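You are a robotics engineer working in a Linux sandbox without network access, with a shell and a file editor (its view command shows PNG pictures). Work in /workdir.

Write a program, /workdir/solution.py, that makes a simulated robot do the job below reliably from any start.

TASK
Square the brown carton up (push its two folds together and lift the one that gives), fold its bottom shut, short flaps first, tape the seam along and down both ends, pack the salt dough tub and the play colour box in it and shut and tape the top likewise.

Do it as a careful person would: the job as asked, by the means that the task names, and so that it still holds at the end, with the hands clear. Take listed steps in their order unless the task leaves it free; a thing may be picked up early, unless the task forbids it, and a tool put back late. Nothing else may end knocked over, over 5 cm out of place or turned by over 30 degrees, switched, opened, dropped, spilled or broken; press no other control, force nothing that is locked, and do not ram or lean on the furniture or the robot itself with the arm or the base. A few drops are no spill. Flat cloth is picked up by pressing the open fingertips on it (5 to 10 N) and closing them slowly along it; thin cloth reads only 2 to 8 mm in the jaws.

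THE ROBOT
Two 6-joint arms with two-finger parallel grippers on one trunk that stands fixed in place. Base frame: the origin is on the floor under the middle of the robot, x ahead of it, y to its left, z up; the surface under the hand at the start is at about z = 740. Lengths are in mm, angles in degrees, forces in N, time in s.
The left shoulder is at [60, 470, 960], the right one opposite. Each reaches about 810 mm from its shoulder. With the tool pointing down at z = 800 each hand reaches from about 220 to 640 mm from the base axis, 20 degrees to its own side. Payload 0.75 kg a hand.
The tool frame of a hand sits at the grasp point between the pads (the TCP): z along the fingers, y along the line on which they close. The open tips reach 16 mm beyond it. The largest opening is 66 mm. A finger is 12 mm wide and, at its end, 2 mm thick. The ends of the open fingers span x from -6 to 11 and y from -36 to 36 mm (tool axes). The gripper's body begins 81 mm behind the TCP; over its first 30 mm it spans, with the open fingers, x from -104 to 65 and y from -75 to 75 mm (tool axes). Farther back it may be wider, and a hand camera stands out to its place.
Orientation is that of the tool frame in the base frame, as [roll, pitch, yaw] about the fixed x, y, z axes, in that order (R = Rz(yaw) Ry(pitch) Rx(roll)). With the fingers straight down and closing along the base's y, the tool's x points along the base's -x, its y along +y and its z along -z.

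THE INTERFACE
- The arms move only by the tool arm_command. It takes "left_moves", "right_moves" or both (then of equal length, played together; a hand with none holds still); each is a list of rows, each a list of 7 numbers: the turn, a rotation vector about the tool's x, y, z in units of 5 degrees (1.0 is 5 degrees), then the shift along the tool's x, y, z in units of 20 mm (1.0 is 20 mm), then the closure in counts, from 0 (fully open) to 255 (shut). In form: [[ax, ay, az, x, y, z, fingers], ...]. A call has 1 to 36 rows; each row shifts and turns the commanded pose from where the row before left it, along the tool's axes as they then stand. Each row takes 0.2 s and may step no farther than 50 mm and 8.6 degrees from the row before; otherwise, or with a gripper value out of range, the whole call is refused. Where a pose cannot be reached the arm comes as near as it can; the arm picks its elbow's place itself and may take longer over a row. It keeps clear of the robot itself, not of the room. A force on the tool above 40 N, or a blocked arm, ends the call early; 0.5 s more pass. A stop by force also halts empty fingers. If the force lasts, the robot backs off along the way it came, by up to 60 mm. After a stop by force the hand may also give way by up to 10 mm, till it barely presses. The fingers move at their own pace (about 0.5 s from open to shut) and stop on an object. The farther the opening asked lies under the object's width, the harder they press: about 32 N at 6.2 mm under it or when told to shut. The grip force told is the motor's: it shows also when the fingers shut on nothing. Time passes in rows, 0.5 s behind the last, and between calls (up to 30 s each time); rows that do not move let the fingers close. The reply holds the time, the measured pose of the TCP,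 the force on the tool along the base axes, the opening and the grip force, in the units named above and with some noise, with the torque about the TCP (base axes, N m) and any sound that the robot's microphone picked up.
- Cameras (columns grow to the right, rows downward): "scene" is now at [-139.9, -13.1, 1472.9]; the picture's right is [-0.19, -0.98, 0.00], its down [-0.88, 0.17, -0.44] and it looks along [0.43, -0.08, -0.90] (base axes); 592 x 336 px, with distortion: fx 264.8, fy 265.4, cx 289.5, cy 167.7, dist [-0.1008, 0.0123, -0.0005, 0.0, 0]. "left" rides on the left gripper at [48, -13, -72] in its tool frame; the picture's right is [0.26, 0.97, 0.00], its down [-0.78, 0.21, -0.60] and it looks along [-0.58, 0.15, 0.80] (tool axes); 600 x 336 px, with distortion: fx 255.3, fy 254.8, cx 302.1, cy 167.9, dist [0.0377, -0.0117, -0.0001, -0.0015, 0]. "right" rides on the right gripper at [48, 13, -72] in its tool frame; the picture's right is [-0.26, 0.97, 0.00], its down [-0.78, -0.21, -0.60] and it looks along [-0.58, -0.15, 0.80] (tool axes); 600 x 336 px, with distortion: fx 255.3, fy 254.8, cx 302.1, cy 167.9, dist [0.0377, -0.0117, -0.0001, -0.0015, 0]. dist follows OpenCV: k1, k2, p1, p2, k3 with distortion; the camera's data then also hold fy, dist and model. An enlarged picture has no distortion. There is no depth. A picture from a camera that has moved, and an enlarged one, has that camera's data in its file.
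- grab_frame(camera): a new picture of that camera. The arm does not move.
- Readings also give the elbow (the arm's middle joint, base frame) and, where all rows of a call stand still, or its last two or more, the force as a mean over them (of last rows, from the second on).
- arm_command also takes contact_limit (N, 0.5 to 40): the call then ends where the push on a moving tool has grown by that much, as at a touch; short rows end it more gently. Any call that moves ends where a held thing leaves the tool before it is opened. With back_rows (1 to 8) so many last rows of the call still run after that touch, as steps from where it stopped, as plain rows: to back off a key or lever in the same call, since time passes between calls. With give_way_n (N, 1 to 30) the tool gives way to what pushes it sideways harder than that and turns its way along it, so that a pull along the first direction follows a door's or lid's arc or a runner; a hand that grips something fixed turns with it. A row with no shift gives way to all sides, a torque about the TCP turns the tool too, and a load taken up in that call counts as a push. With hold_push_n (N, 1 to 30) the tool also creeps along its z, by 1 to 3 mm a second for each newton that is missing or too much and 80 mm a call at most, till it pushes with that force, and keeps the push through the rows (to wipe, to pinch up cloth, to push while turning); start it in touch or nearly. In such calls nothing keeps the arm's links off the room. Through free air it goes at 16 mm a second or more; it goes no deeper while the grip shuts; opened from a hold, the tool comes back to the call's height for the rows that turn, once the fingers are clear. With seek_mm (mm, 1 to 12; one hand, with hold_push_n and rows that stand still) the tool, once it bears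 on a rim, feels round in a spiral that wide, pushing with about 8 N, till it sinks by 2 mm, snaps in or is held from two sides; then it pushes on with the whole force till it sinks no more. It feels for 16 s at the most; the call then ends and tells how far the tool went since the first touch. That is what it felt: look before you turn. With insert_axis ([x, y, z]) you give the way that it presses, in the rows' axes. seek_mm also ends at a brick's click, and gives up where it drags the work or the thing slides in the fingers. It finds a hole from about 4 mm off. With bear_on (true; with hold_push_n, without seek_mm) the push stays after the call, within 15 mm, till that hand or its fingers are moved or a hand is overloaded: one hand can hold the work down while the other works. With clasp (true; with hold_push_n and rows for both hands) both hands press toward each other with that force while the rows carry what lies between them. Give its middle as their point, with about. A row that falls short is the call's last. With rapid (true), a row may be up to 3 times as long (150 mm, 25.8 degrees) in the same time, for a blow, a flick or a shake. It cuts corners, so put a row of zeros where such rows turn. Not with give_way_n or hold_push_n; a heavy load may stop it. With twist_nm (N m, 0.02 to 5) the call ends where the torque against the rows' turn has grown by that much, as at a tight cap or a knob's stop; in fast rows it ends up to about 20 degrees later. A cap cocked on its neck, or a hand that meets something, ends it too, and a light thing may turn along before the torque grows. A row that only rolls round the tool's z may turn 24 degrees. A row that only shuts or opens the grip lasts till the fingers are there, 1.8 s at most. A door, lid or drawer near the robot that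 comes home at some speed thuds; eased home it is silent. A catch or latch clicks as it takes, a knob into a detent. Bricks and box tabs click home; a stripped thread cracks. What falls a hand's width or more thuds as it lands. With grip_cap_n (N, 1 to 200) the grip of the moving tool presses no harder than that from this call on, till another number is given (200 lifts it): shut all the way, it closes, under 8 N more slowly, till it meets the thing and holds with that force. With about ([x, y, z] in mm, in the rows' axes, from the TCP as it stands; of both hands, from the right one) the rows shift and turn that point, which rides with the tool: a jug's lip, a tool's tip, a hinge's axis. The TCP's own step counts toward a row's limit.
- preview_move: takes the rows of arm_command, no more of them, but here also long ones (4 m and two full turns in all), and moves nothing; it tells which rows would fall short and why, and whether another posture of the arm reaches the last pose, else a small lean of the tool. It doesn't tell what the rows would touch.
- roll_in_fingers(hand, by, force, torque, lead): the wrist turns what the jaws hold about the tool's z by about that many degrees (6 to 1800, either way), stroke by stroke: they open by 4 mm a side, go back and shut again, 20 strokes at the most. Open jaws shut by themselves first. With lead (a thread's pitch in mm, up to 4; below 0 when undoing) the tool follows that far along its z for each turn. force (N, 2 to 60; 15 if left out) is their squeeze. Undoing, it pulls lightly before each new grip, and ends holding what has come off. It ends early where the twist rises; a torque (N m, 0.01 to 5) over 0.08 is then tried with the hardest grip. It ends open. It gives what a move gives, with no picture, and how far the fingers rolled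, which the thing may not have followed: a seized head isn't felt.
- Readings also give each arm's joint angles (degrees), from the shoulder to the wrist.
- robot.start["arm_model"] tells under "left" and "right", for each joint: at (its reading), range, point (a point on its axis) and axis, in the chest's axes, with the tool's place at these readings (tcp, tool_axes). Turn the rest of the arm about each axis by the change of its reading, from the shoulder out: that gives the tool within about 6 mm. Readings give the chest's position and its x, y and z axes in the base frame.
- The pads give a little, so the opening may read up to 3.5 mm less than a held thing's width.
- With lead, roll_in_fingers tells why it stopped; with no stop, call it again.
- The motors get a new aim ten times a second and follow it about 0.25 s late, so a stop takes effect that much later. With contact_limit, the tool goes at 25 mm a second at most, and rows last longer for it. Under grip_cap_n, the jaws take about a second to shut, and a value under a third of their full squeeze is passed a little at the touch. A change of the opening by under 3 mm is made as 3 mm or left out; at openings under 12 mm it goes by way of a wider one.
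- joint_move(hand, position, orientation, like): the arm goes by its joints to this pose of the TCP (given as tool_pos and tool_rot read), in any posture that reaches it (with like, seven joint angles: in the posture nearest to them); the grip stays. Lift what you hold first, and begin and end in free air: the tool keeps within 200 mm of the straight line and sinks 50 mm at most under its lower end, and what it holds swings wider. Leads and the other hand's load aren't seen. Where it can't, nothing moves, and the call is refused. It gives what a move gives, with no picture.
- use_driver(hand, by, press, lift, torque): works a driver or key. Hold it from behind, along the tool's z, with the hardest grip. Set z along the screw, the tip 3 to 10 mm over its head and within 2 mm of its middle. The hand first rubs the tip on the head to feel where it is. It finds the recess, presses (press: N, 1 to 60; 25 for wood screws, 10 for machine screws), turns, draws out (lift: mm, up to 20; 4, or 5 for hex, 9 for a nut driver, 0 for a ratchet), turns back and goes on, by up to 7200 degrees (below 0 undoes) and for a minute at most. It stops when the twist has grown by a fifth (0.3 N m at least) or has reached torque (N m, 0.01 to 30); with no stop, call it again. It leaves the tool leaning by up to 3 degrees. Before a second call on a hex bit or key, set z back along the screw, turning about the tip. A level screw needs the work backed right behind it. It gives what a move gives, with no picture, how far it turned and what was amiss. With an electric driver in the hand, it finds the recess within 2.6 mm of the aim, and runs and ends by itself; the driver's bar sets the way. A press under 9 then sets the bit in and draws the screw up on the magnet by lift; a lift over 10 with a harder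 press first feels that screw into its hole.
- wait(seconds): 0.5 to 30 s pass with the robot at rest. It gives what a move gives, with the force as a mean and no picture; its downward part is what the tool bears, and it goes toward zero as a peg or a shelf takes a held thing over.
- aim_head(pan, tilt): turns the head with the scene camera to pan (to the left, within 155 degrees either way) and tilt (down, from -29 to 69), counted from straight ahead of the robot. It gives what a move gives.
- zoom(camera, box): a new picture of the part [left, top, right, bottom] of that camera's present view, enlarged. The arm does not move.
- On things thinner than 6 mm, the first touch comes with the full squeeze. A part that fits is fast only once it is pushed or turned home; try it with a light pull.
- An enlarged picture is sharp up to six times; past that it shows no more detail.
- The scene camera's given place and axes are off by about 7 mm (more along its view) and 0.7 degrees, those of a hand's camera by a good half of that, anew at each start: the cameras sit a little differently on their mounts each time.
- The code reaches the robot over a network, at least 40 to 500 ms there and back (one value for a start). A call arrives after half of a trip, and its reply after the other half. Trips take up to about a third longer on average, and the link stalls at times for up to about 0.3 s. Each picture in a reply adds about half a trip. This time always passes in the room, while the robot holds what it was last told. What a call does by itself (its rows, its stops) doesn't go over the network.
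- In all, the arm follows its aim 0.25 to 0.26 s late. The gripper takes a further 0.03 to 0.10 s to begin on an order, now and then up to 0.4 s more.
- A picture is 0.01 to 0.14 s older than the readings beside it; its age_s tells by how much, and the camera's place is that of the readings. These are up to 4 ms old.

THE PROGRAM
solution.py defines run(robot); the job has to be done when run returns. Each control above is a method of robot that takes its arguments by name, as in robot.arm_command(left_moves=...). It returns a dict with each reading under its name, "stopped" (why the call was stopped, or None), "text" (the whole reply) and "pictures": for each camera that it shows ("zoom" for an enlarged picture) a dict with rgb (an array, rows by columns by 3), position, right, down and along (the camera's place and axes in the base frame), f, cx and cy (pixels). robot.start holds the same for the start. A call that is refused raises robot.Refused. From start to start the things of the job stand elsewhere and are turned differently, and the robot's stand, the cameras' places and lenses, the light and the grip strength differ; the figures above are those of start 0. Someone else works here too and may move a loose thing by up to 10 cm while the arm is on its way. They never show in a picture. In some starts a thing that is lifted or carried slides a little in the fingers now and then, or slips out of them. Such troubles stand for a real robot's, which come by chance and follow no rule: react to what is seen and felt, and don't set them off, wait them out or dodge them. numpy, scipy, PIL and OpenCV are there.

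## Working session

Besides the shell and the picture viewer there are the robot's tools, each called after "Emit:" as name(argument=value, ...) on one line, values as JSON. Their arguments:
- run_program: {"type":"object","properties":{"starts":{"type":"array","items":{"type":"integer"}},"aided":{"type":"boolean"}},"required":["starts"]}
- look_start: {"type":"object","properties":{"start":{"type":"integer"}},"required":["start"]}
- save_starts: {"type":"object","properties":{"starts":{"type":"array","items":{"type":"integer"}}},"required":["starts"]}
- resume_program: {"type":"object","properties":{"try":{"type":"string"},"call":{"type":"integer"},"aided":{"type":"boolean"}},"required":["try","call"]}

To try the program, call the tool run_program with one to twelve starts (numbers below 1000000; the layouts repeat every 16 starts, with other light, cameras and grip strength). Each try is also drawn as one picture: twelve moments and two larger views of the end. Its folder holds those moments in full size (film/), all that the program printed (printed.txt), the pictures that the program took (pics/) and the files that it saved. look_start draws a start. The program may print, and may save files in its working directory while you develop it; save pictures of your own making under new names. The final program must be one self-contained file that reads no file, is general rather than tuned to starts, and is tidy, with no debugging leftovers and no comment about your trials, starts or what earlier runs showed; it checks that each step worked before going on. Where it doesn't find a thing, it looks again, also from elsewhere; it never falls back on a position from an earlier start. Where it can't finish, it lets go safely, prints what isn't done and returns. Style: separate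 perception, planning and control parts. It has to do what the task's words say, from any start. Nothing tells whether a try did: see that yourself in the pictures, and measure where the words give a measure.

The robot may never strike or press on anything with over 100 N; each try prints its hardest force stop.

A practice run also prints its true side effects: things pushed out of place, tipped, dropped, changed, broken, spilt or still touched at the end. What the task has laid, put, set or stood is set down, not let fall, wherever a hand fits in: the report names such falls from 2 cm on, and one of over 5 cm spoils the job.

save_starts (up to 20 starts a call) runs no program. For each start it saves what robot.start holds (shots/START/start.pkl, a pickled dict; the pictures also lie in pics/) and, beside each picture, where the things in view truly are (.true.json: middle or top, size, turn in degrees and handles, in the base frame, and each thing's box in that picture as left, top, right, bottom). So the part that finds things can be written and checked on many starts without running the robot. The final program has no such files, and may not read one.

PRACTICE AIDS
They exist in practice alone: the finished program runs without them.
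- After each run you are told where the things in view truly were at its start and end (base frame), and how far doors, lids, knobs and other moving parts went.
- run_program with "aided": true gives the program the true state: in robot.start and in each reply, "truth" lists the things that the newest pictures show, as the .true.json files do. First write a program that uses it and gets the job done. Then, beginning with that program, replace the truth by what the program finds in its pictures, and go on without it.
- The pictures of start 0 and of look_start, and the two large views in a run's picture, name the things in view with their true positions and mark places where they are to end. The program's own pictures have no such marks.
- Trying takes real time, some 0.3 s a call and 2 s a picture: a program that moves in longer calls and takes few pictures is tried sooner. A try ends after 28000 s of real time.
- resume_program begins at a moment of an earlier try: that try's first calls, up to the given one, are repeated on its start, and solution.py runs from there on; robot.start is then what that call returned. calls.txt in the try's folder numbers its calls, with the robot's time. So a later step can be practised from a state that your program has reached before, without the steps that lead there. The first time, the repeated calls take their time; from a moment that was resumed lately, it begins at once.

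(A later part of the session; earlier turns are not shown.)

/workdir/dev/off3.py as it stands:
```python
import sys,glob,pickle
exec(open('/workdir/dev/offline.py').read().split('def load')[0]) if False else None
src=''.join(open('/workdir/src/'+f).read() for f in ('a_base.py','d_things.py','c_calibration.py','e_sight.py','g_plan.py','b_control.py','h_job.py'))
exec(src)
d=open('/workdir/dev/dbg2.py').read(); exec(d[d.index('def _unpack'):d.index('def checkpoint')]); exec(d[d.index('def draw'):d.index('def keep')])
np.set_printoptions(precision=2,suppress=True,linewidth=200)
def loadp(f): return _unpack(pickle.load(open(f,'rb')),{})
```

```bash
cd /workdir && cat src/h_job.py | sed -n 420,875p
```

```text
        rig.call('wait', seconds=6)
        rig.move({left: near(93, 34, 4), right: far(120, 38, 2, -15, 7, 8)}, step=8)
        rig.move({right: [far(75, 38, 0, -15, 7, 8), far(75, 38, 0, -15, 7, 8) + 90 * Z]})
        rig.settle(left)

    def fold_long_flaps(self):
        """Fold the long flaps over the short ones, and leave the open left hand holding both."""
        rig, left, right, carton = self.rig, self.left, self.right, self.carton

        def shut_finger(angle, reach, force=0.0):
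            point, way = long_flap(1, angle, reach, 32)
            right.push = carton.R @ way * force
            return at(self.felt(right)(point), leaning(carton, -28, np.interp(angle, (0, 60), (15, 27)), Y))

        def outer_finger(angle, reach, force=0.0):
            left.push = carton.R @ long_flap(-1, angle, reach, 0)[1] * force
            return flap_holder(self.felt(left), angle, reach)

        for opening in (51, 36):
            left.closure = closure(opening)
            rig.move({left: [left.aim + carton.R @ Y * 7] * 2})
        rig.travel({right: shut_finger(-25, 58) + 60 * Z})
        rig.move({right: shut_finger(-20, 58)})
        rig.settle(right)
        holding = left.push
        for angle, reach in ((0, 58), (15, 58), (30, 56), (45, 54), (60, 51), (75, 48), (90, 46)):
            goal = shut_finger(angle, reach, LONG_CREASE / reach * min(1, 0.15 + angle / 20))
            left.push = holding - right.push * (1, 1, 0)
            rig.move({right: goal, left: left.aim}, step=8)
            lag = (goal(TIP) - right.point()) @ unit(right.push)
            if lag > (3 if np.linalg.norm(right.force) > 23 else 9):
                raise Stopped('a long flap has jammed')
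        rig.press(right, -15 * Z)
        left.push = np.zeros(3)
        rig.grip(left, closure(50))
        left.closure = OPEN
        rig.move({left: [left.aim + 40 * Z, outer_finger(-10, 54)]}, step=12)
        for angle, reach in ((0, 54), (15, 53), (30, 51), (45, 46), (60, 40), (75, 33), (90, 28)):
            goal = outer_finger(angle, reach, LONG_CREASE / max(reach, 40) * min(1, 0.15 + angle / 20))
            right.push = -15 * Z - left.push * (1, 1, 0)
            rig.move({left: goal, right: right.aim}, step=8)
        rig.press(left, -14 * Z)
        right.push = np.zeros(3)
        rig.move({right: right.aim + carton.R @ vec(-10, 20, 40)})
        rig.press(left, -20 * Z)
        self.rest(right)

    def flaps_held(self):
        return abs(self.felt(self.left).inverse()(self.left.point())[2] - LID - 2) < 9

    def hold_flaps(self, lower):
        """Press the half risen long flaps shut again, from above, with the open left hand."""
        rig, left = self.rig, self.left
        self.carton = self.eyes.carton(self.carton, SHUT_END, lower) or self.carton
        left.closure, pose = OPEN, flap_holder(self.felt(left), 90, 37)
        rig.travel({left: pose + 90 * Z})
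        rig.settle(left)
        for rise, force in ((35, 3), (15, 8), (0, 14), (0, 20)):
            left.push = -force * Z
            rig.move({left: pose + rise * Z}, step=6)
        if not self.flaps_held():
            raise Stopped('the flaps do not shut')

    def fold_flaps(self, lower):
        """Shut the upper end, short flaps first; lower tells how the other end is. The left hand stays on it."""
        def attempt(count):
            if count:
                self.back_off(*self.arms)
            else:
                self.crease_short_flaps(lower)
            self.see_carton(CREASED_END, lower)
            self.fold_short_flaps()
            self.fold_long_flaps()
            return self.flaps_held()
        self.persist(attempt, 4, 'the flaps do not shut')

    # ---- taping

    def topple_gun(self, gun):
        """Tip the gun over from its edge."""
        path, self.right.closure = toppling(self.room(GUN), gun, self.gun_home), SHUT
        self.rig.travel({self.right: path[0]})
        self.rig.move({self.right: path[1] + 50 * Z})
        self.rig.move({self.right: path[1]}, step=8, contact_limit=20)
        self.rig.move({self.right: path[2:]}, step=7)

    def fetch_gun(self, gun):
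        """Upend the gun by its handle, whichever side it lies on, and lay it on its side plate where it belongs."""
        rig, arm = self.rig, self.right
        (rising, sinking), arm.closure = fetching(self.room(GUN), gun, self.gun_home), closure(56)
        rig.travel({arm: rising[0] + 2 * HOVER})
        rig.move({arm: rising[0] + 45 * Z})
        rig.settle(arm)
        rig.move({arm: rising[0]}, step=8, contact_limit=20)
        self.taken[arm] = FALLEN_GUN, rising[0]
        rig.grip(arm, SHUT, grip_cap_n=12)
        self.check_hold(arm, FALLEN_GUN)
        arm.load = Load(GUN_WEIGHT)
        rig.move({arm: rising[1:]}, step=15)
        rig.move({arm: arm.aim + 30 * Z}, step=10, grip_cap_n=200)
        rig.travel({arm: sinking[0] + 45 * Z}, step=15)
        rig.move({arm: sinking[:2]}, step=10)
        arm.load = Load(0.5 * GUN_WEIGHT)
        rig.move({arm: sinking[2:]}, step=12, grip_cap_n=12)
        self.let_go(arm, 50)

    def find_gun(self):
        """Find the gun. If it has fallen, first lay it on its side plate again, near where it belongs."""
        def attempt(_):
            self.rig.swing(self.right, posture('right', ASIDE))
            gun = self.eyes.fallen_gun()
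            if gun is None and self.left.push.any():
                self.back_off(self.left)
                gun = self.eyes.fallen_gun()
            self.rig.swing(self.right, REST['right'])
            if gun is None or gun.R[2, 2] > 0.9 and close_to(gun, self.gun_home, 90, 50):
                self.places[GUN] = self.gun_home if gun is None else under(gun)
                return True
            (self.topple_gun if abs(gun.R[2, 2]) < 0.5 else self.fetch_gun)(gun)
            self.rest(self.right)
        if self.gun_fell and self.gun_home is not None:
            self.persist(attempt, 9, 'the fallen tape gun cannot be picked up', self.right)
        self.gun_fell = False
        return self.find(GUN)

    def grip_gun(self):
        """Shut the right hand on the lying gun's handle. Gives where the gun lay."""
        rig, arm, place = self.rig, self.right, self.find_gun()
        for _ in range(3):
            arm.closure, aimed = closure(50), place
            rig.travel({arm: gun_grip(aimed, arm.zero) + HOVER})
            place = self.eyes.find(GUN, 'right', aimed) or self.eyes.find(GUN, near=aimed) or aimed
            if close_to(place, aimed, 15, 8):
                place = aimed
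                break
        self.places[GUN], grip = place, gun_grip(place, arm.zero)
        rig.move({arm: grip + 30 * Z})
        rig.move({arm: grip}, step=8)
        rig.settle(arm)
        self.taken[arm] = GUN, grip
        rig.grip(arm, SHUT, grip_cap_n=200)
        self.check_hold(arm, GUN)
        return place

    def take_gun(self):
        """Grip the gun's handle, let the gun swing down about it on its toe, and bring it upright."""
        rig, arm = self.rig, self.right
        place = self.grip_gun()
        self.gun_home, self.hold, grip = self.gun_home or place, None, self.taken[arm][1]
        rig.grip(arm, SHUT, grip_cap_n=12)
        arm.load = Load(0.6 * GUN_WEIGHT)
        rig.move({arm: [gun_raised(grip, angle) for angle in np.linspace(0, GUN_HANG, 6)[1:]]}, step=15)
        rig.settle(arm)
        rig.grip(arm, SHUT, grip_cap_n=200)
        self.show_gun()

    def show_gun(self):
        """Bring the gun before the head, and see how it hangs in the fingers."""
        rig, arm, shown = self.rig, self.right, gun_shown(self.carton)
        high = lambda pose: pose + (self.carton.p[2] + 280 - pose(TIP)[2]) * Z
        arm.push, arm.trim, arm.load = np.zeros(3), np.zeros(6), Load(GUN_WEIGHT)
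        if self.hold is None:
            rig.move({arm: [arm.aim + 20 * Z, gun_lifted(arm.aim)]}, step=15)
            rig.move({arm: gun_turning(arm.aim, shown)}, spin=8)
            self.hold = gun_hold(GUN_HANG + 4)
        elif np.linalg.norm(arm.aim.p - shown.p) > 30:
            rig.move({arm: [high(arm.aim), high(shown + vec(-40, 90, 0)), shown]}, step=20, spin=5)
        self.check_hold(arm, GUN)
        self.hold = self.eyes.gun_hold(arm.pose, self.hold) or self.hold
        arm.load = Load(GUN_WEIGHT, self.hold.inverse()(GUN_CENTRE), self.hold.inverse()(ROLLER))

    def return_gun(self):
        """Set the gun on its toe where it belongs, and let it down on its side."""
        rig, arm = self.rig, self.right
        self.show_gun()
        grip, hold = gun_grip(self.gun_home, arm.zero), self.hold
        hang = np.degrees(np.arctan2(hold.R[0, 2], -hold.R[2, 2]))
        lowered = lambda angle: gun_raised(grip, angle, hold(TIP))
        rig.move({arm: gun_turning(arm.aim, gun_lifted(lowered(hang)))}, spin=8)
        rig.move({arm: [lowered(hang) + 30 * Z, lowered(hang - 2)]}, step=12)
        arm.load = Load(0.6 * GUN_WEIGHT)
        rig.move({arm: lowered(hang - 6)}, step=8, grip_cap_n=12)
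        rig.move({arm: [lowered(angle) for angle in np.linspace(hang - 6, 4, 5)[1:]]}, step=12)
        arm.load = Load()
        rig.move({arm: lowered(0)}, step=4)
        self.let_go(arm, 50)
        self.rest(arm)

    def tidy_gun(self):
        """Put the gun back, and see that it lies where it belongs."""
        def attempt(count):
            if self.right not in self.taken:
                if close_to(self.find_gun(), self.gun_home, 18 + 5 * count, 9 + 3 * count):
                    return True
                self.take_gun()
            self.return_gun()
        self.persist(attempt, 6, 'the tape gun is not back in its place')

    def roll(self, along, height, lean, forward=0.0, down=0.0, step=6):
        """Take the gun's roller to a place at the seam, pressing forward and down. Gives where it seems to be."""
        left, right, carton = self.left, self.right, self.felt(self.right)
        right.push = carton.R @ vec(forward, 0, -down)
        paths = {right: taping_gun(carton, along, height, lean) * self.hold}
        if left.push.any():
            left.push, paths[left] = carton.R @ vec(-0.6 * forward, 0, left.push[2]), left.aim
        self.rig.move(paths, step=step, spin=4)
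        return (carton.inverse() * right.pose * self.hold.inverse())(ROLLER)

    def catch_tape(self):
        """Press the tape's end on the far wall and roll it up toward the edge.

        Gives where the wall seems to be under a light and under a firm push, which the gun yields to."""
        rig, roll = self.rig, self.roll
        for lean, force in ((-18, 7), (-24, 8), (-18, 10)):
            roll(-WALL - 15, -5, lean, step=10)
            rig.settle(self.right)
            light = roll(-WALL, -5, lean, 4)[0]
            firm = min(roll(light, -2, lean, force)[0], -WALL + 8)
            rig.heard = ''
            firm = roll(firm, 30, -18, force)[0]
            if 'rip' in rig.heard.split('snap')[-1]:
                rig.heard = ''
                return light, firm
            roll(-WALL - 15, 30, -18)
        raise Stopped('the tape does not catch on the wall')

    def tape_far_edge(self, light, firm):
        """Roll the tape up the far wall and over its edge. Gives the height at which the roller seems to run on top."""
        roll, onto = self.roll, light + 30
        edge = next((height for height in range(41, 80, 4) if roll(firm - 2, height, -18, 6)[0] > firm + 4), 80)
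        roll(light + 4, edge + 10, -12, 3)
        for height in range(edge + 12, 100, 5):
            if roll(onto, height, -4, 1)[0] > onto - 9:
                break
        top = roll(onto, max(edge - 2, LID + 4), 2, 0.5, 4)[2]
        top = roll(onto, top, 8, 1, 12)[2]
        if not LID - 9 < top < LID + 28:
            raise Stopped('the roller does not get on top')
        return top

    def roll_on_top(self, along, top, lean, force):
        """Roll on along the seam. Gives the height at which the roller seems to run; None beyond the near edge."""
        reached, aside, height = self.roll(along, top, lean, 2 if lean < 20 else 1, force)
        if reached > 95 and height < top - 5:
            return None
        if abs(aside) > 22 or abs(height - top) > 14:
            raise Stopped('the roller has left the seam')
        return height if lean < 30 else top

    def make_way(self):
        """Take the left hand off the seam, and hold the carton down beside it."""
        rig, left, carton = self.rig, self.left, self.carton
        holder, left.push = side_holder(self.felt(left)), np.zeros(3)
        rig.move({left: left.aim + carton.R @ vec(20, -10, 45)})
        left.closure = SHUT
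        rig.move({left: [holder + carton.R @ vec(35, -30, 40), holder + 12 * Z]})
        rig.settle(left)
        for force in (8, 22):
            left.push = -force * Z
            rig.move({left: holder}, step=5)

    def tape_seam(self, wall, top):
        """Roll the tape along the seam and round the near edge. Gives the height at which the roller seemed to run."""
        for along in (-55, -30):
            top = self.roll_on_top(along, top, 8, 12)
        self.make_way()
        for way, lean, force in ((122, 8, 12), (162, 14, 13), (193, 26, 13), (191, 44, 9), (191, 58, 8),
                                 (201, 58, 9), (210, 58, 9), (219, 58, 8), (228, 58, 7)):
            height = self.roll_on_top(wall + way, top, lean, force)
            if height is None:
                break
            top = height
        return top

    def tape_near_end(self, top):
        """Roll the tape down the near wall from just under its edge. True if the tape has not torn till there.

        The gun swings down in the fingers as it is pressed on this wall, so the hand rises meanwhile."""
        roll = self.roll
        for landing in (top - 18, top - 24, top - 30):
            roll(WALL + 4, landing, 60)
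            self.rig.settle(self.right)
            wall = roll(WALL - 2, landing + 2, 60, -3)[0]
            for rise in (8, 12):
                wall = roll(wall - 2, landing + rise, 60, -6)[0] if wall > WALL - 22 else wall
            if wall > WALL - 22:
                break
            roll(WALL + 4, top, 60)
        else:
            raise Stopped('the roller does not get on the near wall')
        roll(wall, top - 30, 60, -6)
        whole = 'snap' not in self.rig.heard
        roll(wall, top - 50, 60, -6)
        return whole

    def lay_tape(self):
        """Roll the tape up the far end, along the seam and down the near end, and cut it. True if it is whole."""
        rig, left = self.rig, self.left
        light, firm = self.catch_tape()
        whole = self.tape_near_end(self.tape_seam(light, self.tape_far_edge(light, firm)))
        for along, height, lean in ((WALL + 8, 10, 58), (150, 25, 48), (160, 90, 30)):
            self.roll(along, height, lean)
        left.push = np.zeros(3)
        rig.move({left: [left.aim + 25 * Z, left.aim + self.carton.R @ vec(40, -130, 80)]})
        self.rest(left)
        return whole

    def ready_gun(self, lower):
        """Hold the flaps shut with the left hand, and bring the gun before the far end with the right one."""
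        def attempt(_):
            if self.gun_fell:
                self.find_gun()
            if not self.left.push.any():
                self.hold_flaps(lower)
            self.carton = self.eyes.shut_carton(self.carton, lower)
            self.take_gun()
            self.roll(-190, 30, 0, step=15)
            return True
        self.persist(attempt, 6, 'the tape gun does not stay in the hand', self.right)

    def taped(self):
        """Whether tape shows along the seam and down both ends."""
        if not self.eyes.seam_taped(self.carton):
            return False
        poses = {arm: end_viewpoint(self.carton, arm.hand) for arm in self.arms}
        self.left.closure = self.right.closure = OPEN
        self.rig.travel({arm: pose + 60 * Z for arm, pose in poses.items()})
        self.rig.move(poses)
        shows = all(self.eyes.end_taped(self.carton, hand) for hand in HANDS)
        self.rest(*self.arms)
        return shows

    def tape(self, lower):
        """Tape the shut flaps, and again if the tape has torn or does not show."""
        def attempt(_):
            self.ready_gun(lower)
            whole = self.lay_tape()
            self.tidy_gun()
            self.carton = self.eyes.shut_carton(self.carton, lower)
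            return whole and self.taped()
        self.persist(attempt, 6, 'the tape does not hold')

    # ---- moving the carton between both hands

    def clasp(self, clasp, share=0.0, out=0.0, rise=0.0, drift=None, **options):
        """Take both hands to their places in a clasp, pressing toward each other with a share of its force."""
        paths = {}
        for arm in self.arms:
            arm.push = -SIDE[arm.hand] * share * clasp.force * clasp.middle.R[:, 0]
            paths[arm] = clasp.pose(arm.hand, out) + (self.floor[arm] + rise) * Z + (drift[arm] if drift else 0)
        self.rig.move(paths, **options)

    def spread(self, clasp):
        """How much farther apart than they are aimed the clasping hands stand."""
        left, right = (arm.point() - arm.aim(TIP) for arm in self.arms)
        return (left - right) @ clasp.middle.R[:, 0]

    def carry(self, route):
        """Take the carton along a route of clasps, making up for how the arms trail; stop if it gets away."""
        arms, clasp = self.arms, route[0]
        self.left.closure = self.right.closure = closure(clasp.opening)
        self.rig.travel({arm: clasp.pose(arm.hand, 35) + 120 * Z for arm in arms})
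        self.clasp(clasp, out=25, rise=20)
        self.clasp(clasp, out=15)
        self.rig.settle(*arms)
        for share in (0.2, 0.6, 1):
            self.clasp(clasp, share, step=4)
        drift = {arm: np.zeros(3) for arm in arms}
        for clasp in route[1:] if abs(self.spread(clasp)) < 14 else ():
            self.clasp(clasp, 1, drift=drift, step=10, spin=5, ease=False)
            if self.spread(clasp) < -16:
                break
            apart = clasp.middle.R[:, 0] * self.spread(clasp) / 2
            for arm in arms:
                drift[arm] = 0.4 * drift[arm] - 0.6 * (arm.point() - arm.aim(TIP) - SIDE[arm.hand] * apart)
        self.clasp(clasp, 0.3, drift=drift)
        self.clasp(clasp, out=18, rise=5, drift=drift, step=5)
        self.clasp(clasp, out=35, rise=TABLE + 210 - clasp.middle.p[2])
        self.rest(*arms)

    def see_carton(self, upper, lower, *elsewhere):
        """Find the standing carton again, where it was or at other places where it may be."""
        for place in (*elsewhere, self.carton):
            seen = self.eyes.carton(place, upper, lower)
            if seen is not None:
                self.carton = seen
                return seen
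        raise Failed('the carton is not to be seen standing')

    def bring(self, station, upper, lower, leeway=0.0):
        """Bring the standing carton to a station: by a flap if its top is open, else between both hands."""
        def attempt(count):
            carton, slack = self.see_carton(upper, lower, *[station][:count]), leeway + min(12 + 6 * count, 30)
            if close_to(carton, station, slack, slack / 2):
                return True
            if upper == SHUT_END:
                return self.carry(shifting_route(carton, station))
            hand, side = dragging_hand(carton, station)
            arm = self.rig.arms[hand]
            self.drag(arm, side, station)
            self.rig.settle(arm, within=3)
            self.leave_flap(arm, side, 0)
            self.rest(arm)
        self.persist(attempt, 6, 'the carton does not come along')

    def flip(self):
        """Turn the carton over between both hands."""
        station, height = flipping_place(Room(self.map, self.places), self.stations.packing)

        def attempt(count):
            if count and not self.eyes.seam_taped(self.see_carton(SHUT_END, OPEN_END)):
                return self.see_carton(OPEN_END, SHUT_END)
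            self.bring(station, SHUT_END, OPEN_END)
            self.carry(flipping_route(self.carton, height))
        self.persist(attempt, 5, 'the carton does not turn over')

    # ---- packing

    def stow(self, thing):
        """Set the tub or the box on the carton's floor."""
        rig, arm = self.rig, self.left
        self.pick(arm, thing, [PACKING[thing]])
        rig.move({arm: [arm.aim + 15 * Z, arm.aim + OVER_RIM]}, step=15)
        self.see_carton(OPEN_END, SHUT_END)
        pose = stowing(self.felt(arm), thing)
        rig.travel({arm: pose + OVER_RIM}, step=20)
        rig.move({arm: pose + 75 * Z}, step=15)
        rig.settle(arm)
        self.set_down(arm, pose)
        self.let_go(arm, min(66, arm.opening + 13))
        rig.move({arm: [arm.aim + 30 * Z, arm.aim + OVER_RIM - 30 * Z]}, step=12)
        arm.closure = OPEN
        self.rest(arm)

    def pack(self, thing):
        """Put the tub or the box into the carton, and see that it is there."""
        def attempt(count):
            carton = self.see_carton(OPEN_END, SHUT_END)
            if count and self.eyes.inside(thing, carton):
                return True
            self.park(thing)
            if packing_ease(self.room(thing), thing, self.places[thing]) < 5:
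                self.bring(self.packing_station(thing, self.places[thing])[0], OPEN_END, SHUT_END)
            self.stow(thing)
        self.persist(attempt, 6, f'the {thing.name} does not get into the carton')
        del self.places[thing]

    def steps(self):
        """The steps in their order, each with its name."""
        return [('look round', self.calibrate), ('find the things', self.survey), ('make room', self.make_room),
                ('slide the carton into reach', self.slide_carton), ('square the carton up', self.square_up),
                ('stand it on its head', self.stand_up), ('fold its bottom shut', lambda: self.fold_flaps(OPEN_END)),
                ('tape its bottom', lambda: self.tape(OPEN_END)), ('turn it over', self.flip),
                ('pack the tub', lambda: self.pack(TUB)), ('pack the box', lambda: self.pack(BOX)),
                ('bring it back', lambda: self.bring(self.stations.taping, OPEN_END, SHUT_END, 12)),
                ('fold its top shut', lambda: self.fold_flaps(SHUT_END)), ('tape its top', lambda: self.tape(SHUT_END))]
```

```bash
cd /workdir && cat src/b_control.py; cat dev/pass.py; ls runs | tail -25
```

```text
# ======================================================================== control

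OPEN, SHUT = 0, 255
RESTING_FORCE, SINKING_FORCE = vec(0, 0, -1.7), 4.5


def closure(opening):
    return int(SHUT * (1 - opening / 66))


class Load:
    """What a hand carries: its weight, and in the tool frame its centre of mass and where it bears on the work."""

    def __init__(self, weight=0.0, centre=(0, 0, 0), point=(0, 0, 0)):
        self.weight, self.centre, self.point = weight * Z, vec(*centre), vec(*point)

    def wrench(self, R, push):
        """The force and the twist that the tool must exert to carry the load and make it push."""
        return push + self.weight, (np.cross(R @ self.point, push) + np.cross(R @ self.centre, self.weight)) / 1000


class Arm:
    """What the program knows of one arm: its aim, its command and the play in its joints."""

    load = Load()

    def __init__(self, hand, reading):
        self.hand, self.zero = hand, np.zeros(6)
        self.read(reading)
        self.closure, self.push = OPEN if self.opening > 60 else SHUT, np.zeros(3)
        self.rebase()

    def read(self, reading):
        get = lambda name: np.array(reading[f'{self.hand}_{name}'], float)
        told = Pose(get('tool_pos'), Rotation.from_euler('xyz', get('tool_rot'), degrees=True).as_matrix())
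        self.force, self.opening = get('wrist_force'), float(get('opening'))
        self.q = get('joint angles')[[0, 1, 3, 4, 5, 6]] * MIRROR[self.hand] + self.zero
        self.pose = forward(self.hand, self.q)[0] * self.told(self.q).inverse() * told

    def told(self, q):
        """The pose that the motors tell, and must be told, when the joints truly stand at q."""
        return forward(self.hand, q - self.zero)[0]

    def yielding(self, q):
        return yielding(self.hand, q, *self.load.wrench(forward(self.hand, q)[0].R, self.push))

    def felt_command(self):
        """Where the command must stand, to judge by the measured pose and the motors' force."""
        q = self.measured_joints()
        return self.told(q + yielding(self.hand, q, RESTING_FORCE - self.force)[0])

    def measured_joints(self):
        q = inverse(self.hand, self.pose, self.q)
        return self.q if q is None else q

    def rebase(self, command=None):
        """Aim at the measured pose, after the robot has set its command by itself."""
        self.aim, self.q_aim, self.trim = self.pose, self.measured_joints(), np.zeros(6)
        self.command, self.unsure = command or self.felt_command(), command is None
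        lead, friction = self.yielding(self.q_aim)
        q = inverse(self.hand, self.command, self.q_aim)
        self.play = np.zeros(6) if q is None else np.clip(wrap(q + self.zero - self.q_aim - lead) / friction, -1, 1)

    def row_to(self, aim):
        """One row that brings the tool to aim, allowing for load and friction in the joints."""
        q = inverse(self.hand, within_reach(self.hand, aim), self.q_aim)
        self.play = np.clip(self.play + wrap(q - self.q_aim) / 0.15, -1, 1)
        self.aim, self.q_aim = aim, q
        lead, friction = self.yielding(q)
        return self.row(self.told(q + lead + friction * self.play + self.trim))

    def row(self, command):
        """The row that takes the command there, or as far that way as a row may go."""
        step = self.command.inverse() * command
        shift, spin = step.p, rotvec(step.R)
        shift = shift * min(1, 49.5 / max(np.linalg.norm(shift), 1e-9))
        spin = spin * min(1, 8.5 / max(np.linalg.norm(spin), 1e-9))
        self.command = self.command * Pose(shift, turn(spin))
        return [*map(float, spin / 5), *map(float, shift / 20), int(self.closure)]

    def point(self, local=TIP):
        return self.pose(local)


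class Rig:
    """The robot's two arms and its cameras."""

    def __init__(self, robot):
        self.robot = robot
        self.arms = {hand: Arm(hand, robot.start) for hand in HANDS}
        self.left, self.right = self.arms['left'], self.arms['right']
        self.reply = self.readings = robot.start
        self.heard = ''

    def call(self, name, **arguments):
        self.reply = getattr(self.robot, name)(**arguments)
        self.heard += self.reply['text'].partition('heard:')[2].partition('\n')[0]
        if 'left_tool_pos' in self.reply:
            self.readings = self.reply
            for arm in self.arms.values():
                arm.read(self.reply)
        return self.reply

    def set_zeros(self, calibration):
        for hand, arm in self.arms.items():
            arm.zero = calibration.joints(hand)
            arm.read(self.readings)
            arm.rebase(arm.command)

    def swing(self, arm, pose):
        """Go to a pose by the joints, through free air."""
        q = inverse(arm.hand, within_reach(arm.hand, pose))
        command = arm.told(q + arm.yielding(q)[0])
        self.call('joint_move', hand=arm.hand, position=command.p.tolist(),
                  orientation=Rotation.from_matrix(command.R).as_euler('xyz', degrees=True).tolist(),
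                  like=np.insert(q * MIRROR[arm.hand], 2, 0).tolist())
        if self.reply['stopped']:
            self.recover(arm)
            raise Stopped('a swing was stopped')
        arm.rebase(command)

    def move(self, paths, step=30.0, spin=6.0, ease=True, **options):
        """Lead one arm or both through lists of poses, in step with each other."""
        paths = {arm: [path] if isinstance(path, Pose) else list(path) for arm, path in paths.items()}
        legs = max(len(path) for path in paths.values())
        last = {arm: arm.aim for arm in paths}
        moments = []
        for leg in range(legs):
            goal = {arm: path[min(leg, len(path) - 1)] for arm, path in paths.items()}
            length = max(max(np.linalg.norm(goal[arm].p - last[arm].p) / step,
                             np.linalg.norm(rotvec(last[arm].R.T @ goal[arm].R)) / spin) for arm in paths)
            count = max(1, int(np.ceil(length - 1e-6)))
            shares = list(np.arange(1, count + 1) / count)
            if ease and leg == legs - 1 and length * step / count > 12:
                shares.insert(-1, 1 - 0.2 / count)
            moments += [{arm: last[arm].toward(goal[arm], share) for arm in paths} for share in shares]
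            last = goal
        for first in range(0, len(moments), 36):
            self.play(moments[first:first + 36], **options)

    def travel(self, goals, **options):
        """Go straight to far poses, each wrist turning the way round that its joints allow."""
        paths = {}
        for arm, goal in goals.items():
            q = inverse(arm.hand, within_reach(arm.hand, goal))
            paths[arm] = [at(arm.aim(TIP) + (goal(TIP) - arm.aim(TIP)) * share,
                             forward(arm.hand, arm.q_aim + (q - arm.q_aim) * share)[0].R)
                          for share in (1 / 3, 2 / 3, 1)]
        self.move(paths, **options)

    def play(self, moments, **options):
        """Send one call's worth of aims."""
        rows = {f'{arm.hand}_moves': [arm.row_to(moment[arm]) for moment in moments] for arm in moments[0]}
        reply = self.call('arm_command', **rows, **options)
        if reply['stopped']:
            self.recover(*moments[0])
            raise Stopped(reply['stopped'])
        for arm in moments[0]:
            if f'{arm.hand} hand out of reach' in reply['text']:
                aim = arm.aim
                arm.rebase()
                if np.linalg.norm(arm.aim.p - aim.p) > 40:
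                    raise Stopped('a hand fell short of its aim')

    def recover(self, *moved):
        """Take up the commands again after a stop. A hand that was only holding something down presses again."""
        others_reset = "row's line" not in self.reply['stopped']
        for arm in self.arms.values():
            aim = arm.aim
            if arm in moved or others_reset:
                arm.rebase()
            if arm not in moved and others_reset and arm.push.any():
                self.call('arm_command', **{f'{arm.hand}_moves': [arm.row_to(aim) for _ in range(2)]})

    def resync(self, arm):
        """In free air, tell the arm its command anew if a stop has left that uncertain."""
        if arm.unsure:
            self.swing(arm, arm.aim)

    def settle(self, *arms, within=1.5, tries=3):
        """Trim the joints till the tool rests where it is aimed."""
        for _ in range(tries):
            off = [arm for arm in arms if np.linalg.norm(arm.point() - arm.aim(TIP)) > within]
            if not off:
                break
            for arm in off:
                error = wrap(arm.q_aim - arm.measured_joints())
                wrong = np.abs(error) > 0.07
                back = wrong & (error * arm.play < 0)
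                arm.trim += np.where(wrong, error, 0)
                arm.play = np.where(back, np.sign(error) * 0.7, arm.play)
            self.play([{arm: arm.aim for arm in off}])

    def grip(self, arm, closure, **options):
        arm.closure = closure
        self.call('arm_command', **{f'{arm.hand}_moves': [[0, 0, 0, 0, 0, 0, int(closure)]]}, **options)
        return arm.opening

    def press(self, arm, push):
        """Stand still and exert this force."""
        arm.push = np.array(push, float)
        self.move({arm: [arm.aim, arm.aim]})

    def touch(self, arm, depth, force=3.5):
        """Sink straight down, by depth at the most, till the tool meets something. True if it did."""
        friction_to_come = max(0.0, SINKING_FORCE - arm.push[2] - arm.force[2])
        rows = [arm.row(arm.command - 4 * Z) for _ in range(int(np.ceil(depth / 4)))]
        reply = self.call('arm_command', **{f'{arm.hand}_moves': rows}, contact_limit=force + friction_to_come)
        stopped = reply['stopped']
        if not stopped:
            arm.rebase(arm.command)
        elif "row's line" in stopped:
            arm.rebase(arm.command + (arm.felt_command().p - arm.command.p) * Z)
        else:
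            arm.rebase()
        arm.unsure = True
        return bool(stopped)
"""pass.py run first last: taping rows; aim/est in the believed carton's frame, true roller in the true carton's frame"""
import sys; sys.path.insert(0,'/workdir/dev')
from rec import *
from scipy.optimize import least_squares
def unit(v): return v/np.linalg.norm(v)
def true_gun(g,Rt):
    c=np.array(g['centre']); h=np.array(g['handles'][0]); best=None
    for s in (1,-1):
        y=Rt[:,1]*s; x=unit(c-h); x=unit(x-y*(x@y)); R0=np.column_stack([x,y,np.cross(x,y)])
        turn=lambda w:Rotation.from_rotvec(np.radians(w)).as_matrix()
        def res(w):
            R=turn(w)@R0
            return np.r_[R@np.array([-93,-18,0])-(h-c),np.degrees(np.arccos(np.clip(R[2,2],-1,1)))-g['tilt'],(R[:,1]-y)*3]
        r=least_squares(res,np.zeros(3)+.01)
        if best is None or r.cost<best[0]: best=(r.cost,turn(r.x)@R0)
    return c,best[1]
run,a,b=sys.argv[1],int(sys.argv[2]),int(sys.argv[3]); T={}; last=None
for r in load(run):
    if 'brown carton' in r['truth']: T={k:v for k,v in T.items() if 'carton' not in k or 'flap' in k}
    T.update(r['truth'])
    if not a<=r['n']<=b or not r['hold'] or r['name']!='arm_command': continue
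    p0,R0=r['carton']; m=r['arms']['right']; l=r['arms']['left']; hp,hR=r['hold']; K=lambda p,R:R0.T@(p+R@hR.T@(np.array([141.5,-50.5,0])-hp)-p0)
    lean=lambda R:np.degrees(np.arcsin(-(R@hR.T)[:,0]@R0[:,0]))
    key=I(K(m['ap'],m['aR'])[::2])+I(m['push'])
    if key==last and not r['heard']: continue
    last=key
    s=f"{r['n']} aim{I(K(m['ap'],m['aR'])[::2])}/{lean(m['aR']):.0f} p{I((R0.T@m['push'])[::2])} est{I(K(m['p'],m['R']))} Fz{m['F'][2]:.0f} M{-R0[:,1]@m['T']:.1f} o{m['op']:.1f}"
    g=r['truth'].get('red tape gun')
    if g:
        c,R=true_gun(g,m['R']); bp,bR=box(T); z=R.T@m['R'][:,2]
        s+=f" true{I(bR.T@(c+R@np.array([141.5,-50.5,0])-bp))}/{np.degrees(np.arcsin(-R[:,0]@bR[:,0])):.0f} side{np.degrees(np.arcsin(-R[:,0]@bR[:,1])):.0f} skew{np.degrees(np.arcsin(R[:,2]@bR[:,0])):.0f} roll{np.degrees(np.arcsin(R[2,2])):.0f} b{np.degrees(np.arctan2(z[0],-z[2])):.0f}"
    print(s,r['heard'][:5],'STOP' if r['stopped'] else '')
143_start121
144_start111
144_start121
144_start21
145_start105
145_start121
146_start112
147_start200
147_start201
147_start202
147_start203
147_start204
147_start205
147_start206
147_start207
148_start208
148_start209
148_start210
148_start211
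148_start212
148_start213
148_start214
148_start215
148_start217
148_start222
```

```bash
cd /workdir && cat dev/tails.py; cat dev/b.sh; cat dev/final.sh; cat dev/x_full.py | head -80; grep -n "tape top\|ck\b" runs/148_start215/log.txt | head -30; tail -30 runs/148_start215/log.txt | cut -c1-200
```

```text
# rectified end walls of each *_near.pkl / *_far.pkl given
exec(open('/workdir/dev/off3.py').read())
out=[]
for f in sys.argv[1:]:
    v,t,c,T,r=loadp(f); s=1 if 'near' in f else -1
    m=np.array([v.project(np.array([c(s*103.5,b*s,z) for b in np.arange(-80,80,1.0)])) for z in np.arange(62,-56,-1.0)],np.float32)
    img=cv2.remap(v.rgb[:,:,::-1].copy(),m[...,0],m[...,1],cv2.INTER_LINEAR).astype(float)
    img=np.clip(img*130/np.median(img[20:90,20:140,2]),0,255).astype(np.uint8)
    for z in (49.75,16,-10): img[int(62-z),:6]=(255,0,0)
    cv2.putText(img,f.split('start')[1][:-4].replace('/0',' ').replace('_','')+' %.2f'%r,(2,112),0,.4,(0,255,255),1); out.append(img)
while len(out)>8 and len(out)%8: out.append(out[0]*0)
cv2.imwrite('/workdir/view/m.png',np.vstack([np.hstack(out[i:i+8]) for i in range(0,len(out),8)]))
#!/bin/bash
# build the debugging version: b.sh ["run-prefixes" ck|- -] [until]; an experiment(job) or extra hooks may be given in $X (a file)
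cd /workdir; st=""; if [ -n "$1" ] && [ "$1" != - ]; then for p in $1; do for d in runs/$p*; do [ -f $d/ck_$2.txt ] || continue; read n s < $d/ck_$2.txt; st="$st $s"; echo -n "$(basename $d):$n  "; done; done; echo; fi
{ cat src/a_base.py src/d_things.py src/c_calibration.py src/e_sight.py $(ls src/f_*.py 2>/dev/null) src/g_plan.py src/b_control.py src/h_job.py dev/dbg2.py dev/hooks.py $X; echo "STATE='$st'.split()"; echo "UNTIL=${3:-None}"; } > solution.py; python3 -m pyflakes solution.py 2>/dev/null | grep -v "unable to detect\|redefinition\|imported but"; python3 -m py_compile solution.py
#!/bin/bash
cd /workdir; cat src/a_base.py src/d_things.py src/c_calibration.py src/e_sight.py $(ls src/f_*.py 2>/dev/null) src/g_plan.py src/b_control.py src/h_job.py src/z_run.py > solution.py; python3 -m pyflakes solution.py; python3 -m py_compile solution.py; wc -l solution.py
def brief():
    b=truebox(); return (str(b[1].round().astype(int)) if b else '')+' '+' '.join(''.join(w[0] for w in n.split()[2:])+'=%.0f'%t['now'] for n,t in sorted(TRUTH.items()) if 'now' in t and 'carton' in n and abs(t['now'])>2.5 and abs(t['now']-90)>3)+' t%d'%TRUTH['brown carton']['tilt']
def carton(tag=''):
    if tag and 'brown carton' in TRUTH: log('   T',tag,brief())
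def wrap_m(cls,name,after=None,before=None):
    f=getattr(cls,name)
    def g(self,*a,**k):
        before and before(self,*a,**k)
        r=f(self,*a,**k); after and after(self,r,*a,**k); return r
    setattr(cls,name,g)
def _zoomed(name,after):
    f=getattr(Eyes,name)
    def g(self,*a,**k):
        z=self.zoom; got=[]
        self.zoom=lambda *aa:(got.append(z(*aa)),got[-1])[1]
        try: r=f(self,*a,**k)
        finally: del self.zoom
        keep(name,got[0].rgb[:,:,::-1]); _pk.dump(_pack((got[0],self.tints,a,dict(TRUTH),r),set()),open(f"{D['calls']:04d}_{name}.pkl",'wb')); after(r,*a,**k); return r
    setattr(Eyes,name,g)
_tc=tape_contrast
FORCE_FAR=False
def tape_contrast(view,table,c,places):
    r=_tc(view,table,c,places); name='seam' if len(places)>5 else 'near' if places[0][0]>0 else 'far'
    _pk.dump(_pack((view,table,c,dict(TRUTH),r),set()),open(f"{D['calls']:04d}_{name}.pkl",'wb')); log('  ',D['calls'],'taped',name,round(float(r),3))
    return 1 if FORCE_FAR and name=='far' else r
def _in(r,thing,c):
    t=TRUTH.get(thing.name); log('  ',D['calls'],'inside',r,t and (true_box().inverse()(t['centre']),t['tilt']))
_zoomed('inside',_in)
wrap_m(Job,'back_off',before=lambda self,*a:(log('  ',D['calls'],'BACK OFF',repr(D.get('why'))[:110]),keep('backoff',self.eyes.view('scene').rgb[:,:,::-1]),carton('back')))
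def _stop_init(self,*a): Exception.__init__(self,*a); D['why']=(_where(),a)
Stopped.__init__=_stop_init
wrap_m(Job,'fold_short_flaps',after=lambda self,r,*a:(self.rig.call('wait',seconds=.5),carton('short')))
wrap_m(Job,'fold_long_flaps',after=lambda self,r:log('   held z',self.felt(self.left).inverse()(self.left.point())))
wrap_m(Job,'survey',after=lambda self,r:log('stations',*[s.p[:2] for s in (self.stations.squaring,self.stations.taping,self.stations.packing)],'edge',self.map.edge))
_wr=within_reach
def within_reach(h,p):
    r=_wr(h,p); d=np.linalg.norm(r.p-p.p)
    if d>3 and D.get('wr')!=_where(): D['wr']=_where(); log('   REACH',h,_where(),round(d))
    return r
def _sq(self,r,place,angle,height):
    log('  ',D['calls'],'lift_fold',round(angle),height,'->','up' if r else 'NO')
wrap_m(Job,'lift_fold',after=_sq)
def _lt(self,r):
    log('  ',D['calls'],'lay_tape',r,D.pop('snaps',[]))
wrap_m(Job,'lay_tape',after=_lt)
_r3=Job.roll
def _roll3(self,*a,**k):
    r=_r3(self,*a,**k)
    if 'snap' in self.rig.reply['text']: D.setdefault('snaps',[]).append(tuple(int(v) for v in a[:2]))
    return r
Job.roll=_roll3
def gunstr():
    t=TRUTH.get('red tape gun'); return t and f"true {vec(*t['centre'])} y{t['yaw']:.0f} t{t['tilt']:.0f} h{t['handles'][0][2]:.0f}"
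def _fg(r,view,table):
    g=r[0]; keep('fallen',draw(view,placed(g,GUN_RED+GUN_ROLL+GUN_TAPE) if g else []))
    if view.focal[0]>700 or not r[1]: log('  ',D['calls'],'fallen',g and (g.p.round(),round(heading(g)),g.R[2].round(1)),r[1],gunstr())
wrap_fn('fallen_gun',_fg)
for _n in ('topple_gun','fetch_gun'): wrap_m(Job,_n,after=lambda self,r,g,_n=_n:log('  ',D['calls'],_n,gunstr()))
Job.gun_fell=False
1:== ck 1 call 43 t=61
7:== ck 2 call 58 t=66
11:   T back [486 -39 -24] bw=178 t0
18:== ck 3 call 100 t=125
21:== ck 4 call 117 t=150
26:== ck 5 call 158 t=211
28:== ck 6 call 173 t=240
32:== ck 7 call 245 t=351
59:== ck 8 call 327 t=501
66:== ck 9 call 408 t=612
75:== ck 10 call 444 t=664
82:== ck 11 call 466 t=698
87:== ck 12 call 478 t=719
91:== ck 13 call 554 t=832
147:== ck 14 call 722 t=1139
   642 fit carton [ 369.7 -120.7  135.9   -0.3] ('true', array([ 368.3, -114.7,  790. ,  135. ]))
   644 see gun S [ 537.5 -362.3   18.8]  err [ 1.5 -6.3 -1.2]
   646 see gun H [ 526.9 -359.9   19.8]  err [-9.1 -3.9 -0.2]
   held tip[-41. -18.  -5.] beta 47 play -0 twist -0
   G true tip[-35. -19.  -2.] beta 46 play 0 twist -6 op 21.8 q [  8.  -0. 109.   0.  71. -36.]
   ! 665 roll:2097 heard: rip
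   ! 666 roll:2097 heard: snap, rip
   ! 667 roll:2097 heard: rip
   ! 670 roll:2097 heard: rip
   ! 674 roll:2097 heard: rip
   ! 675 roll:2097 heard: rip
   ! 676 roll:2097 heard: rip
   ! 682 roll:2097 heard: rip
   ! 683 roll:2097 heard: rip, rip
   ! 684 roll:2097 heard: rip
   ! 685 roll:2097 heard: rip
   ! 692 roll:2097 heard: rip
   ! 694 roll:2097 heard: rip
   ! 695 roll:2097 heard: rip, snap, rip
   ! 698 roll:2097 heard: snap
   701 lay_tape True [(-107, 30), (105, 9), (160, 90)]
   held tip[-43. -18.  -4.] beta 56 play -0 twist -0
   G true tip[-38. -20.   0.] beta 55 play 1 twist -1 op 21.8 q [  8.   0. 109.   1.  71. -37.]
   712 see gun S [ 537.6 -364.5   19. ]  err [ 1.6 -6.5 -1. ]
   713 fit carton [ 368.  -122.9  134.8   -0.9] ('true', array([ 368.3, -115.7,  790. ,  135. ]))
   715 taped seam 0.371
   718 taped near 0.312
   719 taped far 0.304
== ck 14 call 722 t=1139
DONE 1139.0
```

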